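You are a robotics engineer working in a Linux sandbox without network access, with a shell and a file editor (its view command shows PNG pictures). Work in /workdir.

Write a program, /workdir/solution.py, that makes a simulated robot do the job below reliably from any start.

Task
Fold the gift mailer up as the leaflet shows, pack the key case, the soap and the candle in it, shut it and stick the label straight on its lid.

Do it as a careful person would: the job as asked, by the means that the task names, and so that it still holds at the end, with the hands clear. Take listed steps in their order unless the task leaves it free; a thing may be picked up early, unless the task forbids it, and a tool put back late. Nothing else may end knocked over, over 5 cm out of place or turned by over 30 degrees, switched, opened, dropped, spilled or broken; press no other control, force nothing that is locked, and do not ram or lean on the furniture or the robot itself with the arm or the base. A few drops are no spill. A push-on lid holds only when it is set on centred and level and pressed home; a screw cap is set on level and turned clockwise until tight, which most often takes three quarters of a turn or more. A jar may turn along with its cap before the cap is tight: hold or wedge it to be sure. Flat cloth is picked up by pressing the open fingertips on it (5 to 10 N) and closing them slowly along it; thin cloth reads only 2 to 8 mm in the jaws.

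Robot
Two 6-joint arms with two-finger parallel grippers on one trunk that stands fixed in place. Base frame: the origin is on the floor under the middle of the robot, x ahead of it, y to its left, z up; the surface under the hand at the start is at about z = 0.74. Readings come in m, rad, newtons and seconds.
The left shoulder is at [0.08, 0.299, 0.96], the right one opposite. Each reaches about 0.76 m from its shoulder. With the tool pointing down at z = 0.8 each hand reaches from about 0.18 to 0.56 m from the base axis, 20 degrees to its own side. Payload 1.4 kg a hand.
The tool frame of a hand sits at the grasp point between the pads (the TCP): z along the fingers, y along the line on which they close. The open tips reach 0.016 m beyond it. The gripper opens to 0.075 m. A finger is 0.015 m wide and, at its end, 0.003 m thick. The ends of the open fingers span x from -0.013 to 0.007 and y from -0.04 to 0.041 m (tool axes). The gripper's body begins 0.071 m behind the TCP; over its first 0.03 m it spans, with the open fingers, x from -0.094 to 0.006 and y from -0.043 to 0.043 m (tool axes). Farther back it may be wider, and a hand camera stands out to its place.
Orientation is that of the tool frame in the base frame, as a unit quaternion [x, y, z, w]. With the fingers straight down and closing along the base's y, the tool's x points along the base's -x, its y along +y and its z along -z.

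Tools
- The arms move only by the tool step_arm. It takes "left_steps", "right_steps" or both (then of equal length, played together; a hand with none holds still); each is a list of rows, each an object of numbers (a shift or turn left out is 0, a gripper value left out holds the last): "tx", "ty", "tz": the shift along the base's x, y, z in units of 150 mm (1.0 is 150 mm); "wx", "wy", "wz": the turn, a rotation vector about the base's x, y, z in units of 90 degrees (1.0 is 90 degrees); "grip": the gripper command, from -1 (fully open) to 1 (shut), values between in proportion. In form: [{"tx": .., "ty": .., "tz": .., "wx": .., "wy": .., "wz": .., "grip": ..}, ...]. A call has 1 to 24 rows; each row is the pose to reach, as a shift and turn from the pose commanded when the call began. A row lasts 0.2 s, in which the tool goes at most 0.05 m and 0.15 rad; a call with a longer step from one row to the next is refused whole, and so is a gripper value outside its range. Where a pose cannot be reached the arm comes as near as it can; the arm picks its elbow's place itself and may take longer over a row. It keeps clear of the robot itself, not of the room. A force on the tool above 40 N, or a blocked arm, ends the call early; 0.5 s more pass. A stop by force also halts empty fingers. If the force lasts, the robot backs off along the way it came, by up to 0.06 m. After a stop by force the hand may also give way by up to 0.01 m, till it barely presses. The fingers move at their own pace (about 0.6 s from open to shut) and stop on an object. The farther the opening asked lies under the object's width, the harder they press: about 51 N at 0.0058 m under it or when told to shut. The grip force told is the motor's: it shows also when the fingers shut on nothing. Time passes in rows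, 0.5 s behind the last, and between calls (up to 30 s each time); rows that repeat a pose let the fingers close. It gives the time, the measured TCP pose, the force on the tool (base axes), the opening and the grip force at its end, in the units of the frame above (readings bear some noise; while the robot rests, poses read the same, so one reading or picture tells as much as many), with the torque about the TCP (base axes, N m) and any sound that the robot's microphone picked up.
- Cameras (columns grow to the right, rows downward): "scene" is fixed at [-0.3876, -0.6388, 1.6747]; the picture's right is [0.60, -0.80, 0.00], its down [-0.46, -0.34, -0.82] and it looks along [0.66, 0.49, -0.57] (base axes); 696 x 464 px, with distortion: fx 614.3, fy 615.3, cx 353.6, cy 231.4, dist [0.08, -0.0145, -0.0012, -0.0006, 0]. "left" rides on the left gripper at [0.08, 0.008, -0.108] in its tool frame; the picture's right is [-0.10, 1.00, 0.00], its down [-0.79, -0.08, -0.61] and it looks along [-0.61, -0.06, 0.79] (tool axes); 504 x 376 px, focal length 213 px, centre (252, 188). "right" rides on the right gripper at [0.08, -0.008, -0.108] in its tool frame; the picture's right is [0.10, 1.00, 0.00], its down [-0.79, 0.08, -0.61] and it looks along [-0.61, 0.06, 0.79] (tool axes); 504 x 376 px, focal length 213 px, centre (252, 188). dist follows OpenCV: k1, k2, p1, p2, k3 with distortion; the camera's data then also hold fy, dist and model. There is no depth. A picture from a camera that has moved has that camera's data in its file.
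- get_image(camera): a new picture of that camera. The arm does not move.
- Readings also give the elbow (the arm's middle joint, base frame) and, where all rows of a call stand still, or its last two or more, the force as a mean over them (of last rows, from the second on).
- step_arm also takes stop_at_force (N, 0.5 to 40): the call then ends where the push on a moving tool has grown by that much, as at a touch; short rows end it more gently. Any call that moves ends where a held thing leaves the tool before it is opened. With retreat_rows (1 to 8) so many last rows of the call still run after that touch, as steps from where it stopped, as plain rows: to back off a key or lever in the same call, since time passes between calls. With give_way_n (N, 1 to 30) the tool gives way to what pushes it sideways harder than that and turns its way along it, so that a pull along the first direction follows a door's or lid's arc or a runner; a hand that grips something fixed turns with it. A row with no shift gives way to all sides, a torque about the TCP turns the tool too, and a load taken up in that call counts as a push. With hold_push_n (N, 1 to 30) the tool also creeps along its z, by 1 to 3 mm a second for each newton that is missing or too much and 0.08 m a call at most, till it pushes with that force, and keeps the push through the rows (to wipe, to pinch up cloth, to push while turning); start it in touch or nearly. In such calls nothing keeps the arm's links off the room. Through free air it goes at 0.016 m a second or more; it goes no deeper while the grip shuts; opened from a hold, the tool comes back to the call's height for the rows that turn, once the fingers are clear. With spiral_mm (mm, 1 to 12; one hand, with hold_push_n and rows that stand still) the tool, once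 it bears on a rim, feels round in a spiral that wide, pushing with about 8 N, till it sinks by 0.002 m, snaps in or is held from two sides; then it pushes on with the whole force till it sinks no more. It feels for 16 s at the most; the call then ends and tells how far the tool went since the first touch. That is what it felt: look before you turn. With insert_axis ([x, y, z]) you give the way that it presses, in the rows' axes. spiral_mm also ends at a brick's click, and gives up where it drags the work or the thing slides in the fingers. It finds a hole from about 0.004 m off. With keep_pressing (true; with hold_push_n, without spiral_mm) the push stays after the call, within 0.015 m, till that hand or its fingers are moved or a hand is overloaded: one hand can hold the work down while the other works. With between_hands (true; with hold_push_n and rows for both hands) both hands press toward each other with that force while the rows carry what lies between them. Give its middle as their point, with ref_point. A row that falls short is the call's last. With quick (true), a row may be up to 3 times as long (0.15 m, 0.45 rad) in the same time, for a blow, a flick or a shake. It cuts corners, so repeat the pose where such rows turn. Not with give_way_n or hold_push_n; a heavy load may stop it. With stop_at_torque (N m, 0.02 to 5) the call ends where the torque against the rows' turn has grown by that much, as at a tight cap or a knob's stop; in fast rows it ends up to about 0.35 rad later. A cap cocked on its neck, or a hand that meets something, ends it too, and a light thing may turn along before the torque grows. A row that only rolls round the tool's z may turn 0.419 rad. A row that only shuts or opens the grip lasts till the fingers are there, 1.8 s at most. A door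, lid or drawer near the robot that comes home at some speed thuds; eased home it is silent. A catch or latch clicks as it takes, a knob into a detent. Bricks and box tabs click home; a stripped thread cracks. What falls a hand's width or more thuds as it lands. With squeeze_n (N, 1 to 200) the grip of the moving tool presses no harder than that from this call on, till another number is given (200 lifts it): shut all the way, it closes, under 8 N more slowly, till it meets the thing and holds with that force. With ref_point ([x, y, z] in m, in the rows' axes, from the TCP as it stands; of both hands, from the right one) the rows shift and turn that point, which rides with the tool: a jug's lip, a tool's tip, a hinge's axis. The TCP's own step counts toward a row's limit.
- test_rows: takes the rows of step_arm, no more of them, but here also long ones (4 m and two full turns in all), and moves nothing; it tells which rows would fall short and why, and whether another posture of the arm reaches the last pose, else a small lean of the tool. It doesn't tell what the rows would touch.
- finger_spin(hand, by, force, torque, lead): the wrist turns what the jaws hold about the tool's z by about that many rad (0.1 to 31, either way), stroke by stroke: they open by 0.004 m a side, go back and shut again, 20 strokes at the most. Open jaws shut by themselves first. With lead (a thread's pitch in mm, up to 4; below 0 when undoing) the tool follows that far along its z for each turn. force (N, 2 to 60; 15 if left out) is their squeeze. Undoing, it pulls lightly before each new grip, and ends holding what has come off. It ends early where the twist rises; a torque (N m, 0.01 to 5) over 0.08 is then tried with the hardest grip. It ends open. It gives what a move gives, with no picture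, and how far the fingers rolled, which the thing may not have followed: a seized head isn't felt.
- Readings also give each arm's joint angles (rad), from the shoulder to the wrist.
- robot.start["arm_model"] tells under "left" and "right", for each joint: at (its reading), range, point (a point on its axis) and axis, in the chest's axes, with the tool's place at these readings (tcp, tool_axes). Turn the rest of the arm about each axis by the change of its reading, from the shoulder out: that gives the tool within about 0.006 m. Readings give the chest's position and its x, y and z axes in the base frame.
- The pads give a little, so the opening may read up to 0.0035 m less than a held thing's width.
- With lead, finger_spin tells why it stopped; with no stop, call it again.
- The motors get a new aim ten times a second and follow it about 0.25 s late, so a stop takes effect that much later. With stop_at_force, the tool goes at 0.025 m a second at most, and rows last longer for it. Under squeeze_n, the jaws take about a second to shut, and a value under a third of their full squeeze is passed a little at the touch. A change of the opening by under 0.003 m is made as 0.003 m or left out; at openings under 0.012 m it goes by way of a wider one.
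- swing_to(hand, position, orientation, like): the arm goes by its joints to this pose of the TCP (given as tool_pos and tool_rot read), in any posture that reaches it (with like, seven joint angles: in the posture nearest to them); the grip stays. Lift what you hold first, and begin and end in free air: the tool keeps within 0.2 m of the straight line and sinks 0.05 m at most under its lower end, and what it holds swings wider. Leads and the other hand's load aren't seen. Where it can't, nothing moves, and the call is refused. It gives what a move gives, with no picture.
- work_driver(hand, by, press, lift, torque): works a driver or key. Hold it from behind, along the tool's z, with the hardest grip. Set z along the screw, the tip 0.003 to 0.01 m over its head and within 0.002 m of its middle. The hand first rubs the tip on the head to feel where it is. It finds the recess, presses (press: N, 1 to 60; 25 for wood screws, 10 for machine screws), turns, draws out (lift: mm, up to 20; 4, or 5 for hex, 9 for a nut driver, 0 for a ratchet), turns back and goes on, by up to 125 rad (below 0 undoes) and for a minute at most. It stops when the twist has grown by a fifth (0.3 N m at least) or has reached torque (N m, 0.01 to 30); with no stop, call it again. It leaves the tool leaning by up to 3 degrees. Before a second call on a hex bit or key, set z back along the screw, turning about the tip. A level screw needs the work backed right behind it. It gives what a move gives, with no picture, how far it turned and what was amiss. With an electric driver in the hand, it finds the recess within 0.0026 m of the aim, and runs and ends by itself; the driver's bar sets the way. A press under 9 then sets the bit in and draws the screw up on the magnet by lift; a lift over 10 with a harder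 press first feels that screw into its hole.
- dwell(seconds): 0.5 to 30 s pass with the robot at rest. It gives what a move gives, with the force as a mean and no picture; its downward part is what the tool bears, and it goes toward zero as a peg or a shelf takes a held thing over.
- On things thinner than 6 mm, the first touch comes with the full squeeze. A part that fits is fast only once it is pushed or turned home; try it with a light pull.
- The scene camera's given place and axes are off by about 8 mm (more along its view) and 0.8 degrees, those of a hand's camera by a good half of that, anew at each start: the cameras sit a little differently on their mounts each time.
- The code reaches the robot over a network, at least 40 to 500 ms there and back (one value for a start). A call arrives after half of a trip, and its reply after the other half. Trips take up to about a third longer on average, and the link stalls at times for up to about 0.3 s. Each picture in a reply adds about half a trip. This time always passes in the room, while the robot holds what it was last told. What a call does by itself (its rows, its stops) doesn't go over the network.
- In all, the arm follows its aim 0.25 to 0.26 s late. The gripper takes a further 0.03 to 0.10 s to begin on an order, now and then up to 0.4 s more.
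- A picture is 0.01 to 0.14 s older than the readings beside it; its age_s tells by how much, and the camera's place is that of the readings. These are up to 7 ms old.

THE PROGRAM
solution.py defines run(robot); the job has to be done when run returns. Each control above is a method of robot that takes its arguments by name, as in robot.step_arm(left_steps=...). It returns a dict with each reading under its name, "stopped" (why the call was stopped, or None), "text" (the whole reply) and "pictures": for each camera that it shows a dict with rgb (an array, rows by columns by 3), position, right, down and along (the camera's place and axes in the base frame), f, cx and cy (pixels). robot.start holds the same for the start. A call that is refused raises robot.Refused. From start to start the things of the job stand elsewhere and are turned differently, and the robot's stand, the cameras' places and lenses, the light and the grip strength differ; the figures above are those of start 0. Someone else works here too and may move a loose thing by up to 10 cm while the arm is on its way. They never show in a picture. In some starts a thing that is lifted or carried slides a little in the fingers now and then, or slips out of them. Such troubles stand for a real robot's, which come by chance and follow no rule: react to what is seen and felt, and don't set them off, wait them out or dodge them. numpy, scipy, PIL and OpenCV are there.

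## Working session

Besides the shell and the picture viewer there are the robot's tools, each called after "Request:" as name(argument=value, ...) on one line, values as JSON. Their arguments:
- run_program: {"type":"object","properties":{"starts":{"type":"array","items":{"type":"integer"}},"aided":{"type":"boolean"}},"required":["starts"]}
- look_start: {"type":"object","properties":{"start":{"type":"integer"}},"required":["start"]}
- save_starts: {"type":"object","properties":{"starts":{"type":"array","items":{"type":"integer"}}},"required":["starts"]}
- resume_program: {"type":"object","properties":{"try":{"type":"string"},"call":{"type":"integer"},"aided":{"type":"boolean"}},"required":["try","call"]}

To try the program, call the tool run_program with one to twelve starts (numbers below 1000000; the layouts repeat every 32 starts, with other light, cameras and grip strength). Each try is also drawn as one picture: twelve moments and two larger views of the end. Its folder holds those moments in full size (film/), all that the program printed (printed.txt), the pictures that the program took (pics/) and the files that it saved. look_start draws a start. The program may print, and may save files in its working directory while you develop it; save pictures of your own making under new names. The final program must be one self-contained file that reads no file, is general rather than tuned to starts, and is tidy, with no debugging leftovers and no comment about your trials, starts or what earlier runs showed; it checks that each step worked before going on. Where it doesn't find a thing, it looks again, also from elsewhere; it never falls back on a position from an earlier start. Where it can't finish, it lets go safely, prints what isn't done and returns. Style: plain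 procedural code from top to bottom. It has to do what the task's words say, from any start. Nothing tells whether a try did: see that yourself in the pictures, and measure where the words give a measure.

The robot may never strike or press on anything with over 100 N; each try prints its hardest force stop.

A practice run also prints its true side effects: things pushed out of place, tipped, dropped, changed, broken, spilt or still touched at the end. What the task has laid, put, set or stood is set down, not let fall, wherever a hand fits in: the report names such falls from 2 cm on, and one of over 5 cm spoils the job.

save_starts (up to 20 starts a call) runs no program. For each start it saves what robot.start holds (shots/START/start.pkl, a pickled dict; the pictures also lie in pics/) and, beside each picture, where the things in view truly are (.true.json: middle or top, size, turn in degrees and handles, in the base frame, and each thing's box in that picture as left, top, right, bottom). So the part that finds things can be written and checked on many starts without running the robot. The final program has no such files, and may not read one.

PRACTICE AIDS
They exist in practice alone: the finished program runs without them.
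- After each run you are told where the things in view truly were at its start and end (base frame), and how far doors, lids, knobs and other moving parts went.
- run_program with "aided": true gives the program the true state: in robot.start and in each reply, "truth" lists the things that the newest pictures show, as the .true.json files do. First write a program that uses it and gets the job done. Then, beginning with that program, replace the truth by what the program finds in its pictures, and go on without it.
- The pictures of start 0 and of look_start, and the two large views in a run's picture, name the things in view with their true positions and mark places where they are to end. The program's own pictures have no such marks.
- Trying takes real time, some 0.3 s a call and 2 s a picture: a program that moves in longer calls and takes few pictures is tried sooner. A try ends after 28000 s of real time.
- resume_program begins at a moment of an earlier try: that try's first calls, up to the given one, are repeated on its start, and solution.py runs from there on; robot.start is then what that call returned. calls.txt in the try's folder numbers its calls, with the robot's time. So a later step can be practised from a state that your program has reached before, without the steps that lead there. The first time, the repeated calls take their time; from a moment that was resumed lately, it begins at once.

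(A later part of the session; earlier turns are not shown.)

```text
truly, at the start (base frame, m): gift mailer middle [0.358, 0.109, 0.741], turned -122.0 degrees; key case middle [0.294, 0.474, 0.748], turned 132.0 degrees; gift mailer inside top [0.362, 0.107, 0.743], turned -122.0 degrees; soap middle [0.353, 0.351, 0.748], turned 12.0 degrees; candle middle [0.544, 0.344, 0.749], turned -167.0 degrees; label middle [0.463, -0.249, 0.815], turned -119.0 degrees; label feeder middle [0.496, -0.267, 0.777], turned -119.0 degrees; gift mailer left front ear middle [0.343, 0.245, 0.741], turned to -0.0 degrees (shut 90.0, open 0.0); gift mailer front wall middle [0.285, 0.154, 0.741], turned to 0.0 degrees (shut 90.0, open 0.0); gift mailer left wall top middle [0.443, 0.246, 0.741], turned to -0.0 degrees (shut 90.0, open 0.0); gift mailer left inner wall middle [0.462, 0.277, 0.741], turned to -0.0 degrees (shut 90.0, open 0.0); gift mailer left outer wall middle [0.423, 0.214, 0.741], turned to -0.0 degrees (shut 90.0, open 0.0); gift mailer right inner wall middle [0.254, -0.059, 0.741], turned to -0.0 degrees (shut 90.0, open 0.0); gift mailer right front ear middle [0.23, 0.062, 0.741], turned to -0.0 degrees (shut 90.0, open 0.0); gift mailer left back ear middle [0.487, 0.156, 0.741], turned to 0.0 degrees (shut 90.0, open 0.0); gift mailer right lid wing middle [0.449, -0.067, 0.741], turned to 0.0 degrees (shut 90.0, open 0.0)
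truly, at the end (base frame, m): label middle [0.45, 0.09, 0.81], turned -68.0 degrees; gift mailer left wall top middle [0.407, 0.188, 0.81], turned to 91.0 degrees (shut 90.0, open 0.0); gift mailer left outer wall middle [0.406, 0.191, 0.776], turned to 89.6 degrees (shut 90.0, open 0.0); gift mailer left inner wall middle [0.408, 0.184, 0.777], turned to 88.4 degrees (shut 90.0, open 0.0); cream table lamp middle [0.41, -0.75, 0.777], turned -90.0 degrees; label feeder middle [0.496, -0.267, 0.777], turned -119.0 degrees; gift mailer lid middle [0.44, 0.11, 0.808], turned to 91.5 degrees (shut 90.0, open 0.0)
truly, parts that move: gift mailer left front ear turns from 90 (shut) to 0 (open) degrees: -0 at the start, -0 to 172 on the way, 89.5 at the end; gift mailer front wall turns from 90 (shut) to 0 (open) degrees: 0 at the start, -8.1 to 89.6 on the way, 89.3 at the end; gift mailer left wall top turns from 90 (shut) to 0 (open) degrees: -0 at the start, -1.9 to 94.4 on the way, 91 at the end; gift mailer left inner wall turns from 90 (shut) to 0 (open) degrees: -0 at the start, -2.1 to 110.3 on the way, 88.4 at the end; gift mailer left outer wall turns from 90 (shut) to 0 (open) degrees: -0 at the start, -1.4 to 91.4 on the way, 89.6 at the end; gift mailer right inner wall turns from 90 (shut) to 0 (open) degrees: -0 at the start, -0 to 110.6 on the way, 88.6 at the end; gift mailer right front ear turns from 90 (shut) to 0 (open) degrees: -0 at the start, -0 to 171.3 on the way, 89.5 at the end; gift mailer left back ear turns from 90 (shut) to 0 (open) degrees: 0 at the start, -68.9 to 172 on the way, 89.6 at the end
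The mailer is folded, packed, shut and labelled.

start 49: the program ran to its end; ended at 302 s after 214 calls; force stops 0; side effects: gift box front is still touched; picture: runs/063_start49/film.png
truly, at the start (base frame, m): gift mailer middle [0.468, 0.063, 0.741], turned -139.0 degrees; key case middle [0.522, 0.274, 0.748], turned 30.0 degrees; gift mailer inside top [0.47, 0.06, 0.743], turned -139.0 degrees; soap middle [0.443, 0.378, 0.748], turned 22.0 degrees; candle middle [0.413, 0.267, 0.749], turned 1.0 degrees; label middle [0.446, -0.336, 0.815], turned -95.0 degrees; label feeder middle [0.484, -0.339, 0.777], turned -95.0 degrees; gift mailer front wall middle [0.412, 0.128, 0.741], turned to 0.0 degrees (shut 90.0, open 0.0); gift mailer right front ear middle [0.331, 0.056, 0.741], turned to -0.0 degrees (shut 90.0, open 0.0); gift mailer left front ear middle [0.494, 0.197, 0.741], turned to -0.0 degrees (shut 90.0, open 0.0); gift mailer right outer wall middle [0.375, -0.018, 0.741], turned to -0.0 degrees (shut 90.0, open 0.0); gift mailer left outer wall middle [0.561, 0.143, 0.741], turned to -0.0 degrees (shut 90.0, open 0.0); gift mailer right wall top middle [0.346, -0.042, 0.741], turned to -0.0 degrees (shut 90.0, open 0.0); gift mailer left wall top middle [0.589, 0.168, 0.741], turned to -0.0 degrees (shut 90.0, open 0.0); gift mailer right inner wall middle [0.318, -0.067, 0.741], turned to -0.0 degrees (shut 90.0, open 0.0); gift mailer right lid wing middle [0.501, -0.132, 0.741], turned to 0.0 degrees (shut 90.0, open 0.0)
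truly, at the end (base frame, m): gift mailer middle [0.46, 0.02, 0.758], turned -45.0 degrees; key case middle [0.498, 0.561, 0.748], turned 31.0 degrees; gift mailer inside top [0.463, 0.023, 0.758], turned -45.0 degrees; soap middle [0.454, 0.455, 0.748], turned 21.0 degrees; candle middle [0.35, 0.506, 0.749], turned 47.0 degrees; label middle [0.446, -0.336, 0.815], turned -95.0 degrees; gift mailer right front ear middle [0.478, -0.114, 0.777], turned to -0.0 degrees (shut 90.0, open 0.0); gift mailer front wall middle [0.401, -0.038, 0.779], turned to -0.7 degrees (shut 90.0, open 0.0); gift mailer right outer wall middle [0.547, -0.067, 0.757], turned to -0.4 degrees (shut 90.0, open 0.0); gift mailer right wall top middle [0.573, -0.094, 0.756], turned to 0.8 degrees (shut 90.0, open 0.0); gift mailer left front ear middle [0.326, 0.039, 0.779], turned to -0.0 degrees (shut 90.0, open 0.0); gift mailer right inner wall middle [0.599, -0.12, 0.756], turned to 0.9 degrees (shut 90.0, open 0.0); gift mailer back wall middle [0.509, 0.068, 0.775], turned to 72.1 degrees (shut 90.0, open 0.0); gift mailer right back ear middle [0.587, -0.005, 0.769], turned to -16.2 degrees (shut 90.0, open 0.0); gift mailer left outer wall middle [0.374, 0.108, 0.758], turned to -1.9 degrees (shut 90.0, open 0.0); label feeder middle [0.484, -0.339, 0.777], turned -95.0 degrees
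truly, parts that move: gift mailer front wall turns from 90 (shut) to 0 (open) degrees: 0 at the start, -7.9 to 14.3 on the way, -0.7 at the end; gift mailer right front ear turns from 90 (shut) to 0 (open) degrees: -0 at the start, -0 to -0 on the way, -0 at the end; gift mailer left front ear turns from 90 (shut) to 0 (open) degrees: -0 at the start, -0 to -0 on the way, -0 at the end; gift mailer right outer wall turns from 90 (shut) to 0 (open) degrees: -0 at the start, -1.5 to 10.2 on the way, -0.4 at the end; gift mailer left outer wall turns from 90 (shut) to 0 (open) degrees: -0 at the start, -3.2 to 11.1 on the way, -1.9 at the end; gift mailer right wall top turns from 90 (shut) to 0 (open) degrees: -0 at the start, -0 to 5.5 on the way, 0.8 at the end; gift mailer left wall top turns from 90 (shut) to 0 (open) degrees: -0 at the start, -2.2 to 12.3 on the way, -0.9 at the end; gift mailer right inner wall turns from 90 (shut) to 0 (open) degrees: -0 at the start, -0 to 4.9 on the way, 0.9 at the end
Stopped because the right hand cannot reach [ 0.4 -0.1  1. ].  Not done: folding the mailer, packing the gifts, shutting the lid, sticking the label on.
[('fold_box', 1340), ('crease_back_wall', 1111), ('move', 642), ('command_for', 588)] 144
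The right hand could not be drawn back: the right hand cannot reach [ 0.4 -0.1  0.8].

start 50: the program ran to its end; ended at 292 s after 203 calls; force stops 0; side effects: gift box front is still touched; picture: runs/063_start50/film.png
truly, at the start (base frame, m): gift mailer middle [0.457, -0.085, 0.741], turned -44.0 degrees; key case middle [0.525, 0.188, 0.748], turned -87.0 degrees; gift mailer inside top [0.46, -0.082, 0.743], turned -44.0 degrees; soap middle [0.395, 0.202, 0.748], turned -121.0 degrees; candle middle [0.408, 0.318, 0.749], turned 171.0 degrees; label middle [0.521, -0.437, 0.815], turned -88.0 degrees; gift mailer left front ear middle [0.321, -0.07, 0.741], turned to -0.0 degrees (shut 90.0, open 0.0); gift mailer front wall middle [0.397, -0.146, 0.741], turned to 0.0 degrees (shut 90.0, open 0.0); gift mailer left outer wall middle [0.369, 0.001, 0.741], turned to -0.0 degrees (shut 90.0, open 0.0); gift mailer left wall top middle [0.342, 0.027, 0.741], turned to -0.0 degrees (shut 90.0, open 0.0); gift mailer left inner wall middle [0.315, 0.053, 0.741], turned to -0.0 degrees (shut 90.0, open 0.0); gift mailer right front ear middle [0.475, -0.221, 0.741], turned to -0.0 degrees (shut 90.0, open 0.0); gift mailer left back ear middle [0.439, 0.051, 0.741], turned to 0.0 degrees (shut 90.0, open 0.0); gift mailer back wall middle [0.517, -0.024, 0.741], turned to -0.0 degrees (shut 90.0, open 0.0); gift mailer right outer wall middle [0.545, -0.171, 0.741], turned to -0.0 degrees (shut 90.0, open 0.0); gift mailer right wall top middle [0.572, -0.198, 0.741], turned to -0.0 degrees (shut 90.0, open 0.0)
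truly, at the end (base frame, m): gift mailer middle [0.465, 0.029, 0.756], turned -49.0 degrees; key case middle [0.497, 0.52, 0.748], turned 26.0 degrees; gift mailer inside top [0.468, 0.031, 0.757], turned -49.0 degrees; soap middle [0.348, 0.571, 0.748], turned -137.0 degrees; candle middle [0.397, 0.462, 0.749], turned -169.0 degrees; label middle [0.521, -0.437, 0.815], turned -88.0 degrees; gift mailer right front ear middle [0.475, -0.106, 0.778], turned to -0.0 degrees (shut 90.0, open 0.0); gift mailer front wall middle [0.403, -0.026, 0.778], turned to -0.6 degrees (shut 90.0, open 0.0); gift mailer right outer wall middle [0.546, -0.064, 0.756], turned to 0.6 degrees (shut 90.0, open 0.0); gift mailer right wall top middle [0.571, -0.092, 0.757], turned to 0.7 degrees (shut 90.0, open 0.0); gift mailer left front ear middle [0.332, 0.055, 0.778], turned to -0.0 degrees (shut 90.0, open 0.0); gift mailer right inner wall middle [0.596, -0.119, 0.758], turned to 0.8 degrees (shut 90.0, open 0.0); gift mailer right back ear middle [0.588, -0.005, 0.77], turned to -16.0 degrees (shut 90.0, open 0.0); gift mailer back wall middle [0.514, 0.072, 0.774], turned to 78.5 degrees (shut 90.0, open 0.0); gift mailer left outer wall middle [0.383, 0.121, 0.756], turned to -1.1 degrees (shut 90.0, open 0.0); gift mailer right lid wing middle [0.611, 0.021, 0.848], turned to 1.2 degrees (shut 90.0, open 0.0)
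truly, parts that move: gift mailer left front ear turns from 90 (shut) to 0 (open) degrees: -0 at the start, -0 to -0 on the way, -0 at the end; gift mailer front wall turns from 90 (shut) to 0 (open) degrees: 0 at the start, -7.1 to 14.6 on the way, -0.6 at the end; gift mailer left outer wall turns from 90 (shut) to 0 (open) degrees: -0 at the start, -3.3 to 12.3 on the way, -1.1 at the end; gift mailer left wall top turns from 90 (shut) to 0 (open) degrees: -0 at the start, -2.3 to 13.1 on the way, -0.6 at the end; gift mailer left inner wall turns from 90 (shut) to 0 (open) degrees: -0 at the start, -2.5 to 13.4 on the way, -0.8 at the end; gift mailer right front ear turns from 90 (shut) to 0 (open) degrees: -0 at the start, -0 to -0 on the way, -0 at the end; gift mailer left back ear turns from 90 (shut) to 0 (open) degrees: 0 at the start, -43.4 to 0 on the way, -21.3 at the end; gift mailer back wall turns from 90 (shut) to 0 (open) degrees: -0 at the start, -0 to 97.4 on the way, 78.5 at the end
Stopped because the right hand cannot reach [ 0.4 -0.1  1. ].  Not done: folding the mailer, packing the gifts, shutting the lid, sticking the label on.
[('fold_box', 1340), ('crease_back_wall', 1111), ('move', 642), ('command_for', 588)] 136
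The right hand could not be drawn back: the right hand cannot reach [ 0.4 -0.1  0.8].
```

```bash
cd /workdir; ls; wc -l src/*.py; cat tools/b.sh; cat src/a.py
```

```text
__pycache__
dbg.txt
pics
runs
shots
solution.py
src
start0
tmp
tools
   223 src/a.py
   301 src/b.py
    27 src/box.py
   211 src/c.py
   172 src/calib.py
   397 src/d.py
    81 src/dev.py
   216 src/e.py
   114 src/f.py
   192 src/g.py
   177 src/h.py
    40 src/i.py
    68 src/kin.py
   122 src/mot.py
   102 src/mot0.py
     4 src/p.py
    17 src/p1.py
    20 src/p2.py
    15 src/p3.py
     1 src/saved.py
    86 src/vis0.py
  2586 total
#!/bin/bash
# build solution.py for development: parts + dev + saved + probe
cd /workdir/src; cat a.py b.py c.py d.py $(ls e.py f.py g.py h.py i.py 2>/dev/null) dev.py saved.py ${1:-p.py} > ../solution.py; cd ..; python3 -m py_compile solution.py && echo built
"""Folds a gift mailer, packs three gifts in it, shuts it and labels it, with two arms.

Poses are 4x4 matrices in metres.  Places on the mailer are told in millimetres in its own frame:
x to its right, y toward the lid, z up.  The side s is +1 for the right and -1 for the left.
"""
import heapq
import re

import cv2
import numpy as np
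from scipy import ndimage
from scipy.spatial.transform import Rotation

# ---------------------------------------------------------------- geometry

EX, EY, EZ = np.eye(3)
TABLE = 0.74


def unit(v):
    v = np.asarray(v, float)
    return v / np.linalg.norm(v)


def sincos(deg):
    return np.sin(np.radians(deg)), np.cos(np.radians(deg))


def rot(axis, deg):
    return cv2.Rodrigues(unit(axis) * np.radians(deg))[0]


def pose(p, R=np.eye(3)):
    T = np.eye(4)
    T[:3, :3], T[:3, 3] = R, p
    return T


def inv(T):
    return pose(-T[:3, :3].T @ T[:3, 3], T[:3, :3].T)


def apply(T, points):
    return np.asarray(points, float) @ T[:3, :3].T + T[:3, 3]


def frame(z, x):
    z = unit(z)
    x = unit(x - z * (x @ z))
    return np.column_stack([x, np.cross(z, x), z])


def twist(v):
    return pose(v[:3], cv2.Rodrigues(np.asarray(v[3:], float))[0])


def untwist(T):
    return np.r_[T[:3, 3], Rotation.from_matrix(T[:3, :3]).as_rotvec()]


def offset(x, y, z):
    return pose(np.array([x, y, z]) / 1000)


def about(point, axis, deg):
    """A turn about an axis through a point (mm)."""
    R, p = rot(axis, deg), np.array(point) / 1000
    return pose(p - R @ p, R)


def on_table(x, y, yaw):
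    return pose([x, y, TABLE], rot(EZ, yaw))


def yaw_of(T):
    return np.degrees(np.arctan2(T[1, 0], T[0, 0]))


def wrap(deg, period=360):
    return (deg + period / 2) % period - period / 2


def between(A, B, t):
    turn = Rotation.from_matrix(B[:3, :3] @ A[:3, :3].T).as_rotvec()
    return pose(A[:3, 3] + t * (B[:3, 3] - A[:3, 3]), cv2.Rodrigues(turn * t)[0] @ A[:3, :3])


def distance(A, B):
    d = untwist(inv(A) @ B)
    return np.linalg.norm(d[:3]), np.linalg.norm(d[3:])


# ---------------------------------------------------------------- the arms

LEFT, RIGHT = -1, 1
NAME = {LEFT: "left", RIGHT: "right"}
Q_LOW = np.array([-2.583, -1.536, 0.035, -1.536, 0.035, -2.059])
Q_HIGH = np.array([3.019, 2.059, 3.054, 1.536, 3.107, 2.059])
Q_REF = np.array([0, 0, np.pi / 2, 0, np.pi / 2, 0])
TIP = np.array([0.001, 0, 0.016])
WRIST = np.array([-0.044, 0, -0.1663])


def foot(s):
    return np.array([0.06, -0.3 * s, 0.96])


def forward(s, q):
    """The tool's pose at these joint angles, and a point on each joint's axis with its direction."""
    points = foot(s) + [(0, 0, 0), (0.02, 0, 0), (0.02, 0, 0.264), (0.265, 0, 0.324), (0.339, 0, 0.324), (0.339, 0, 0.324)]
    axes = np.array([s * EZ, EY, EY, EY, -s * EZ, s * EX])
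    T = np.eye(4)
    for i in range(6):
        points[i], axes[i] = apply(T, points[i]), T[:3, :3] @ axes[i]
        R = cv2.Rodrigues(axes[i] * (q[i] - Q_REF[i]))[0]
        T = pose(points[i] - R @ points[i], R) @ T
    return T @ pose(foot(s) + [0.5053, 0, 0.28], frame(EX, -EZ)), points, axes


def inverse(s, T):
    """The joint angles for a tool pose, or None if it is too far."""
    x, z, w = T[:3, 0], T[:3, 2], apply(T, WRIST) - foot(s)
    yaw = np.arctan2(w[1], w[0])
    out = np.array([np.cos(yaw), np.sin(yaw), 0])
    bend = np.arcsin(np.clip(z @ np.cross(EZ, out), -1, 1))
    pitch = np.pi / 2 - np.arctan2(z @ out, -z[2])
    r, h = np.hypot(w[0], w[1]) - 0.02 - 0.074 * np.cos(pitch), w[2] + 0.074 * np.sin(pitch)
    upper, fore, d = 0.264, np.hypot(0.245, 0.06), np.hypot(r, h)
    c = (upper ** 2 + d ** 2 - fore ** 2) / (2 * upper * d)
    if abs(c) > 1:
        return None
    shoulder = np.arctan2(r, h) - np.arccos(c)
    slope = np.arctan2(upper * np.cos(shoulder) - h, r - upper * np.sin(shoulder)) + np.arctan2(0.06, 0.245)
    x0 = -np.sin(pitch) * out - np.cos(pitch) * EZ
    roll = np.arctan2(np.cross(x0, x) @ z, x0 @ x)
    return np.array([s * yaw, shoulder, slope - shoulder + np.pi / 2, pitch - slope, np.pi / 2 - s * bend, s * roll])


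def slack(s, T):
    """About how far (rad) the arm is from its limits and from the robot's platform in this pose."""
    q = inverse(s, T)
    if q is None:
        return -1.0
    wrist, eye = apply(T, [WRIST, (0.08, 0, -0.108)])
    return min((q - Q_LOW).min(), (Q_HIGH - q).min(), q[2] - 0.35, 8 * (wrist[0] - 0.205), 8 * max(eye[0] - 0.19, eye[2] - 0.93))


def weight_torques(s, q):
    T, P, A = forward(s, q)
    at = np.array([(P[1] + P[2]) / 2, (P[2] + P[3]) / 2, 0.3 * P[3] + 0.7 * P[4], *apply(T, [(-0.044, 0, -0.15), (-0.04, 0, -0.085)])])
    weights = 9.81 * np.array([1.47, 0.98, 0.47, 0.4, 0.7])
    levers = np.array([0 * EZ] + [weights[i - 1:] @ (at[i - 1:] - P[i]) for i in range(1, 6)])
    return levers[:, 0] * A[:, 1] - levers[:, 1] * A[:, 0]


# ---------------------------------------------------------------- the mailer's shape

CARD = 0.0026
# Each panel of the flat blank: its parent, the crease's distance from the middle, its outline.
PANELS = {
    "base": (None, None, [(88.2, -51.5), (88.2, 51.5), (-88.2, 51.5), (-88.2, -51.5)]),
    "front": ("base", (0, -51.5), [(85, -120.4), (85, -51.5), (-85, -51.5), (-85, -120.4)]),
    "back": ("base", (0, 51.5), [(85, 51.5), (85, 120.4), (-85, 120.4), (-85, 51.5)]),
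    "lid": ("back", (0, 120.4), [(77.5, 120.4), (77.5, 220), (-77.5, 220), (-77.5, 120.4)]),
    "tuck": ("lid", (0, 220), [(72.2, 220), (72.2, 263.4), (67.6, 275.7), (55.3, 283.2),
                               (-55.3, 283.2), (-67.6, 275.7), (-72.2, 263.4), (-72.2, 220)]),
}
for side, word in NAME.items():
    for part, parent, crease, outline in (
            (" front ear", "front", 85, [(85, -118.6), (107.6, -116.9), (132.2, -102.5), (132.2, -58), (130, -53), (85, -53)]),
            (" back ear", "back", 85, [(85, 53), (130, 53), (132.2, 58), (132.2, 102.5), (107.6, 116.9), (85, 118.6)]),
            (" outer", "base", 88.2, [(88.2, -52.3), (157.3, -52.3), (157.3, 52.3), (88.2, 52.3)]),
            (" top", word + " outer", 157.3, [(157.3, -48.8), (164.1, -48.8), (164.1, 48.8), (157.3, 48.8)]),
            (" inner", word + " top", 164.1, [(164.1, -48.6), (231.5, -45.7), (231.5, 45.7), (164.1, 48.6)]),
            (" wing", "lid", 77.5, [(77.5, 123.2), (91.6, 126.6), (106.2, 133.8), (122.3, 147.7), (136.8, 166.5),
                                    (136.8, 192.7), (77.5, 213.8)])):
        PANELS[word + part] = (parent, (crease * side, 0), [(x * side, y) for x, y in outline[::side]])
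CREASES = list(PANELS)[1:]
OUTLINES = [np.array(outline) / 1000 for _, _, outline in PANELS.values()]


def bend(name, deg):
    """The turn of a panel about its own crease."""
    x, y = PANELS[name][1]
    return about((x, y, 1.4), (y, -x, 0), deg)


def panel_poses(bends):
    """Where the flat coordinates of each panel lie in the mailer's frame when the creases have these angles."""
    out = {"base": np.eye(4)}
    for name in CREASES:
        out[name] = out[PANELS[name][0]] @ bend(name, bends.get(name, 0))
    return out


def hangs_from(name, crease):
    return name == crease or (name != "base" and hangs_from(PANELS[name][0], crease))


def inside(outline, xy):
    edge, to = np.roll(outline, -1, 0) - outline, xy[:, None] - outline
    return (edge[:, 0] * to[..., 1] - edge[:, 1] * to[..., 0] > -2e-5).all(1)


def rim_samples():
    """Rows of x, y, tangent, panel number and whether the edge is a cut one, every 4 mm round each panel."""
    rows = []
    for k, (name, outline) in enumerate(zip(PANELS, OUTLINES)):
        kin = [o for other, o in zip(PANELS, OUTLINES) if name == PANELS[other][0] or other == PANELS[name][0]]
        for a, b in zip(outline, np.roll(outline, -1, 0)):
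            n, t = int(np.linalg.norm(b - a) / 0.004) - 1, unit(b - a)
            for p in a + np.outer((np.arange(n) + 1) / (n + 1), b - a):
                notch = (name == "front" and np.hypot(p[0], p[1] + 0.12) < 0.014) or (abs(p[0]) > 0.231 and abs(p[1]) < 0.011)
                if not notch:
                    beyond = p + 0.002 * np.array([[t[1], -t[0]]])
                    rows.append([*p, *t, k, not any(inside(o, beyond)[0] for o in kin)])
    return np.array(rows)


RIM = rim_samples()
RIM_PANEL = RIM[:, 4].astype(int)
RIM_MOVES = np.array([[hangs_from(name, crease) for crease in CREASES] for name in PANELS])[RIM_PANEL]
```

```bash
cd /workdir; cat src/c.py
```

```text
# ---------------------------------------------------------------- moving and looking

class Trouble(Exception):
    """A step did not work."""


state = {"robot": None, "now": None, "aim": {}, "jaws": {LEFT: 75, RIGHT: 75}, "adrift": {},
         "heard": "", "gifts": {}, "slipped": []}


def begin(robot):
    state["robot"], state["now"] = robot, robot.start
    for s, word in NAME.items():
        state["aim"][s] = reading(s)
        belief["mount"][s] = inv(reading(s)) @ given_camera(robot.start["pictures"][word])


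def reading(s):
    now = state["now"]
    return pose(now[NAME[s] + "_tool_pos"], Rotation.from_quat(now[NAME[s] + "_tool_rot"]).as_matrix())


def where(s):
    return true_tool(s, inverse(s, reading(s)))


def aimed(s):
    return true_tool(s, inverse(s, state["aim"][s]))


def opening(s):
    return 1000 * state["now"][NAME[s] + "_opening"]


def force(s):
    return np.array(state["now"][NAME[s] + "_wrist_force"])


def tip(T):
    return apply(T, TIP)


def raised(T, mm):
    return offset(0, 0, mm) @ T


def backed(T, mm):
    return T @ offset(0, 0, -mm)


def hand(s, at, cam, lean=0, tilt=0, point=(1, 0, 16)):
    """The pose that puts a point of the hand at a place (both mm), told for the right hand and mirrored for the left.

    The camera's side faces the azimuth cam; the hand leans toward that side, then tilts toward its -y finger.
    """
    R = frame(-EZ, rot(EZ, cam) @ EX) @ rot(EX, tilt) @ rot(EY, -lean)
    return np.diag([s, 1, 1, 1]) @ pose((np.array(at) - R @ point) / 1000, R) @ np.diag([1, s, 1, 1])


def command_for(s, T):
    q = motor_angles(s, T)
    if q is None or (q < Q_LOW - 0.15).any() or (q > Q_HIGH + 0.15).any():
        raise Trouble(f"the {NAME[s]} hand cannot reach {np.round(tip(T), 2)}")
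    return forward(s, np.clip(q, Q_LOW, Q_HIGH))[0]


def row(s, command, jaws):
    now = state["aim"][s]
    shift = (command[:3, 3] - now[:3, 3]) / 0.15
    turn = Rotation.from_matrix(command[:3, :3] @ now[:3, :3].T).as_rotvec() / (np.pi / 2)
    values = [*shift, *turn, np.clip(1 - jaws / 37.5, -1, 1)]
    return dict(zip(("tx", "ty", "tz", "wx", "wy", "wz", "grip"), map(float, values)))


def order(control, **arguments):
    try:
        state["now"] = getattr(state["robot"], control)(**arguments)
    except state["robot"].Refused as why:
        raise Trouble(f"the robot refused a move ({why})")
    state["heard"] += str(state["now"].get("heard", ""))
    return state["now"]


def play(paths, **options):
    """Run equally long lists of (command, opening), one for each hand that moves."""
    while next(iter(paths.values())):
        reply = order("step_arm", **{NAME[s] + "_steps": [row(s, *step) for step in path[:24]] for s, path in paths.items()}, **options)
        ended = re.search(r"row (\d+)", reply["text"]) if reply["stopped"] else re.search(r"out of reach.*?row (\d+)", reply["text"])
        done = min(int(ended.group(1)) if ended else 24, len(next(iter(paths.values()))))
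        shorts = {s: re.search(NAME[s] + r" hand out of reach.*?short by ([\d.]+) m", reply["text"]) for s in paths}
        for s, path in paths.items():
            before, (state["aim"][s], state["jaws"][s]) = path[done - 2][0] if done > 1 else state["aim"][s], path[done - 1]
            if shorts[s]:
                share = float(shorts[s].group(1)) / (distance(before, state["aim"][s])[0] + 1e-4)
                state["aim"][s], state["adrift"][s] = between(state["aim"][s], before, min(share, 1)), True
        paths = {s: path[done:] for s, path in paths.items()}
        if reply["stopped"]:
            goals = {s: path[0][0] if path else state["aim"][s] for s, path in paths.items()}
            state["aim"], state["adrift"] = {s: reading(s) for s in NAME}, {}
            if "left the tool" not in reply["stopped"]:
                raise Trouble(reply["stopped"])
            paths = {s: [(between(state["aim"][s], goals[s], t), state["jaws"][s]) for t in (0.3, 0.6)] + path for s, path in paths.items()}
        if any(short and float(short.group(1)) > 0.009 for short in shorts.values()):
            raise Trouble("an arm cannot get to where it is needed")


def move(ways, step=30, turn=7, **options):
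    """Move the hands in step through waypoints, each a pose or (pose, opening), in rows of so many mm and degrees."""
    at = {s: (aimed(s), state["jaws"][s]) for s in ways}
    paths = {s: [] for s in ways}
    for k in range(max(map(len, ways.values()))):
        to = {s: way[min(k, len(way) - 1)] for s, way in ways.items()}
        to = {s: w if isinstance(w, tuple) else (w, at[s][1]) for s, w in to.items()}
        far, wide = np.max([distance(at[s][0], to[s][0]) for s in ways], 0)
        n = max(1, int(np.ceil(max(1000 * far / step, np.degrees(wide) / turn))))
        for s in ways:
            paths[s] += [(command_for(s, between(at[s][0], to[s][0], t)), at[s][1] + t * (to[s][1] - at[s][1]))
                         for t in np.arange(1, n + 1) / n]
        at = to
    play(paths, **options)


def go(s, *way, **options):
    move({s: way}, **options)


def travel(s, *way, jaws=None):
    """Go through free air by the joints, which never asks for a posture that the arm cannot take."""
    q, path = inverse(s, state["aim"][s]), []
    for T in way:
        goal = inverse(s, command_for(s, T))
        fine = [forward(s, q + t * (goal - q))[0] for t in np.linspace(0, 1, 9)]
        far, wide = 8 * np.max([distance(A, B) for A, B in zip(fine, fine[1:])], 0)
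        n = max(1, int(np.ceil(max(far / 0.04, wide / 0.135))))
        path += [(forward(s, q + t * (goal - q))[0], state["jaws"][s] if jaws is None else jaws) for t in np.arange(1, n + 1) / n]
        q = goal
    play({s: path})
    if state["adrift"].get(s) or distance(reading(s), state["aim"][s])[0] > 0.012:
        resync(s, way[-1])


def set_jaws(s, mm, **options):
    play({s: [(state["aim"][s], mm)]}, **options)


def wait(seconds):
    order("dwell", seconds=seconds)


def resync(s, T):
    """Go to T by an absolute command, after a call in which the robot has shifted the command by itself."""
    C = command_for(s, T)
    order("swing_to", hand=NAME[s], position=C[:3, 3].tolist(), orientation=Rotation.from_matrix(C[:3, :3]).as_quat().tolist())
    state["aim"][s], state["adrift"][s] = C, False


def settle(s, T, times=2):
    """Correct the command until the fingertips stand where T has them, in spite of the joints' friction."""
    for _ in range(times):
        miss = tip(T) - tip(where(s))
        if np.linalg.norm(miss) > 0.001:
            go(s, pose(0.9 * miss) @ aimed(s))


def steer(goals, **options):
    """Take hands that work against a load to their (pose, opening), by keeping the command ahead by the present lag."""
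    lags = {s: np.clip(tip(aimed(s)) - tip(where(s)), -0.028, 0.028) for s in goals}
    move({s: [(pose(lags[s]) @ T, gap)] for s, (T, gap) in goals.items()}, step=7, turn=4, **options)


def feel_down(s, depth, push=4):
    """Lower the hand in small steps until something bears it."""
    for _ in range(int(depth / 3) + 1):
        go(s, raised(aimed(s), -3))
        if tip(where(s))[2] - tip(aimed(s))[2] > 0.002 and force(s)[2] > push:
            return True
    return False


def in_jaws(s, name):
    """Tell the filter that this panel lies flat between the pads of a hand."""
    q, x = inverse(s, reading(s)), belief["x"]

    def miss(x):
        G = inv(box(x) @ panel_poses(bends(x))[name]) @ true_tool(s, q, x)
        return np.array([apply(G, (0, 0, 0.008))[2] - CARD / 2, G[2, 0], G[2, 2]])
    kalman(np.stack([miss(x + e) - miss(x) for e in 1e-5 * np.eye(len(x))], 1) / 1e-5, -miss(x), np.diag([0.001, 0.03, 0.04]) ** 2)


def picture(source):
    name = NAME.get(source, source)
    return prepare(source, state["robot"].get_image(camera=name)["pictures"][name], state["now"])


def look(*sources):
    """Update the belief about the mailer from these cameras; True if any of them saw it as expected."""
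    return max(fit_box(picture(source)) for source in sources) > 0


def find_box(*sources):
    """Look at the mailer where it stands free, and search for it if it is not where it was.  Gives the share of its outline that fits."""
    expect_box(box(), 3, 2)
    pics = [picture(source) for source in sources]
    shares = [fit_box(pic) for pic in pics]
    if shares[-1] < 0.6:
        expect_box(match_box(pics), 8, 5)
        shares = [fit_box(pic) for pic in pics]
    if max(shares) < 0.55:
        raise Trouble("the mailer is not to be seen as it should be")
    return np.mean(shares)
```

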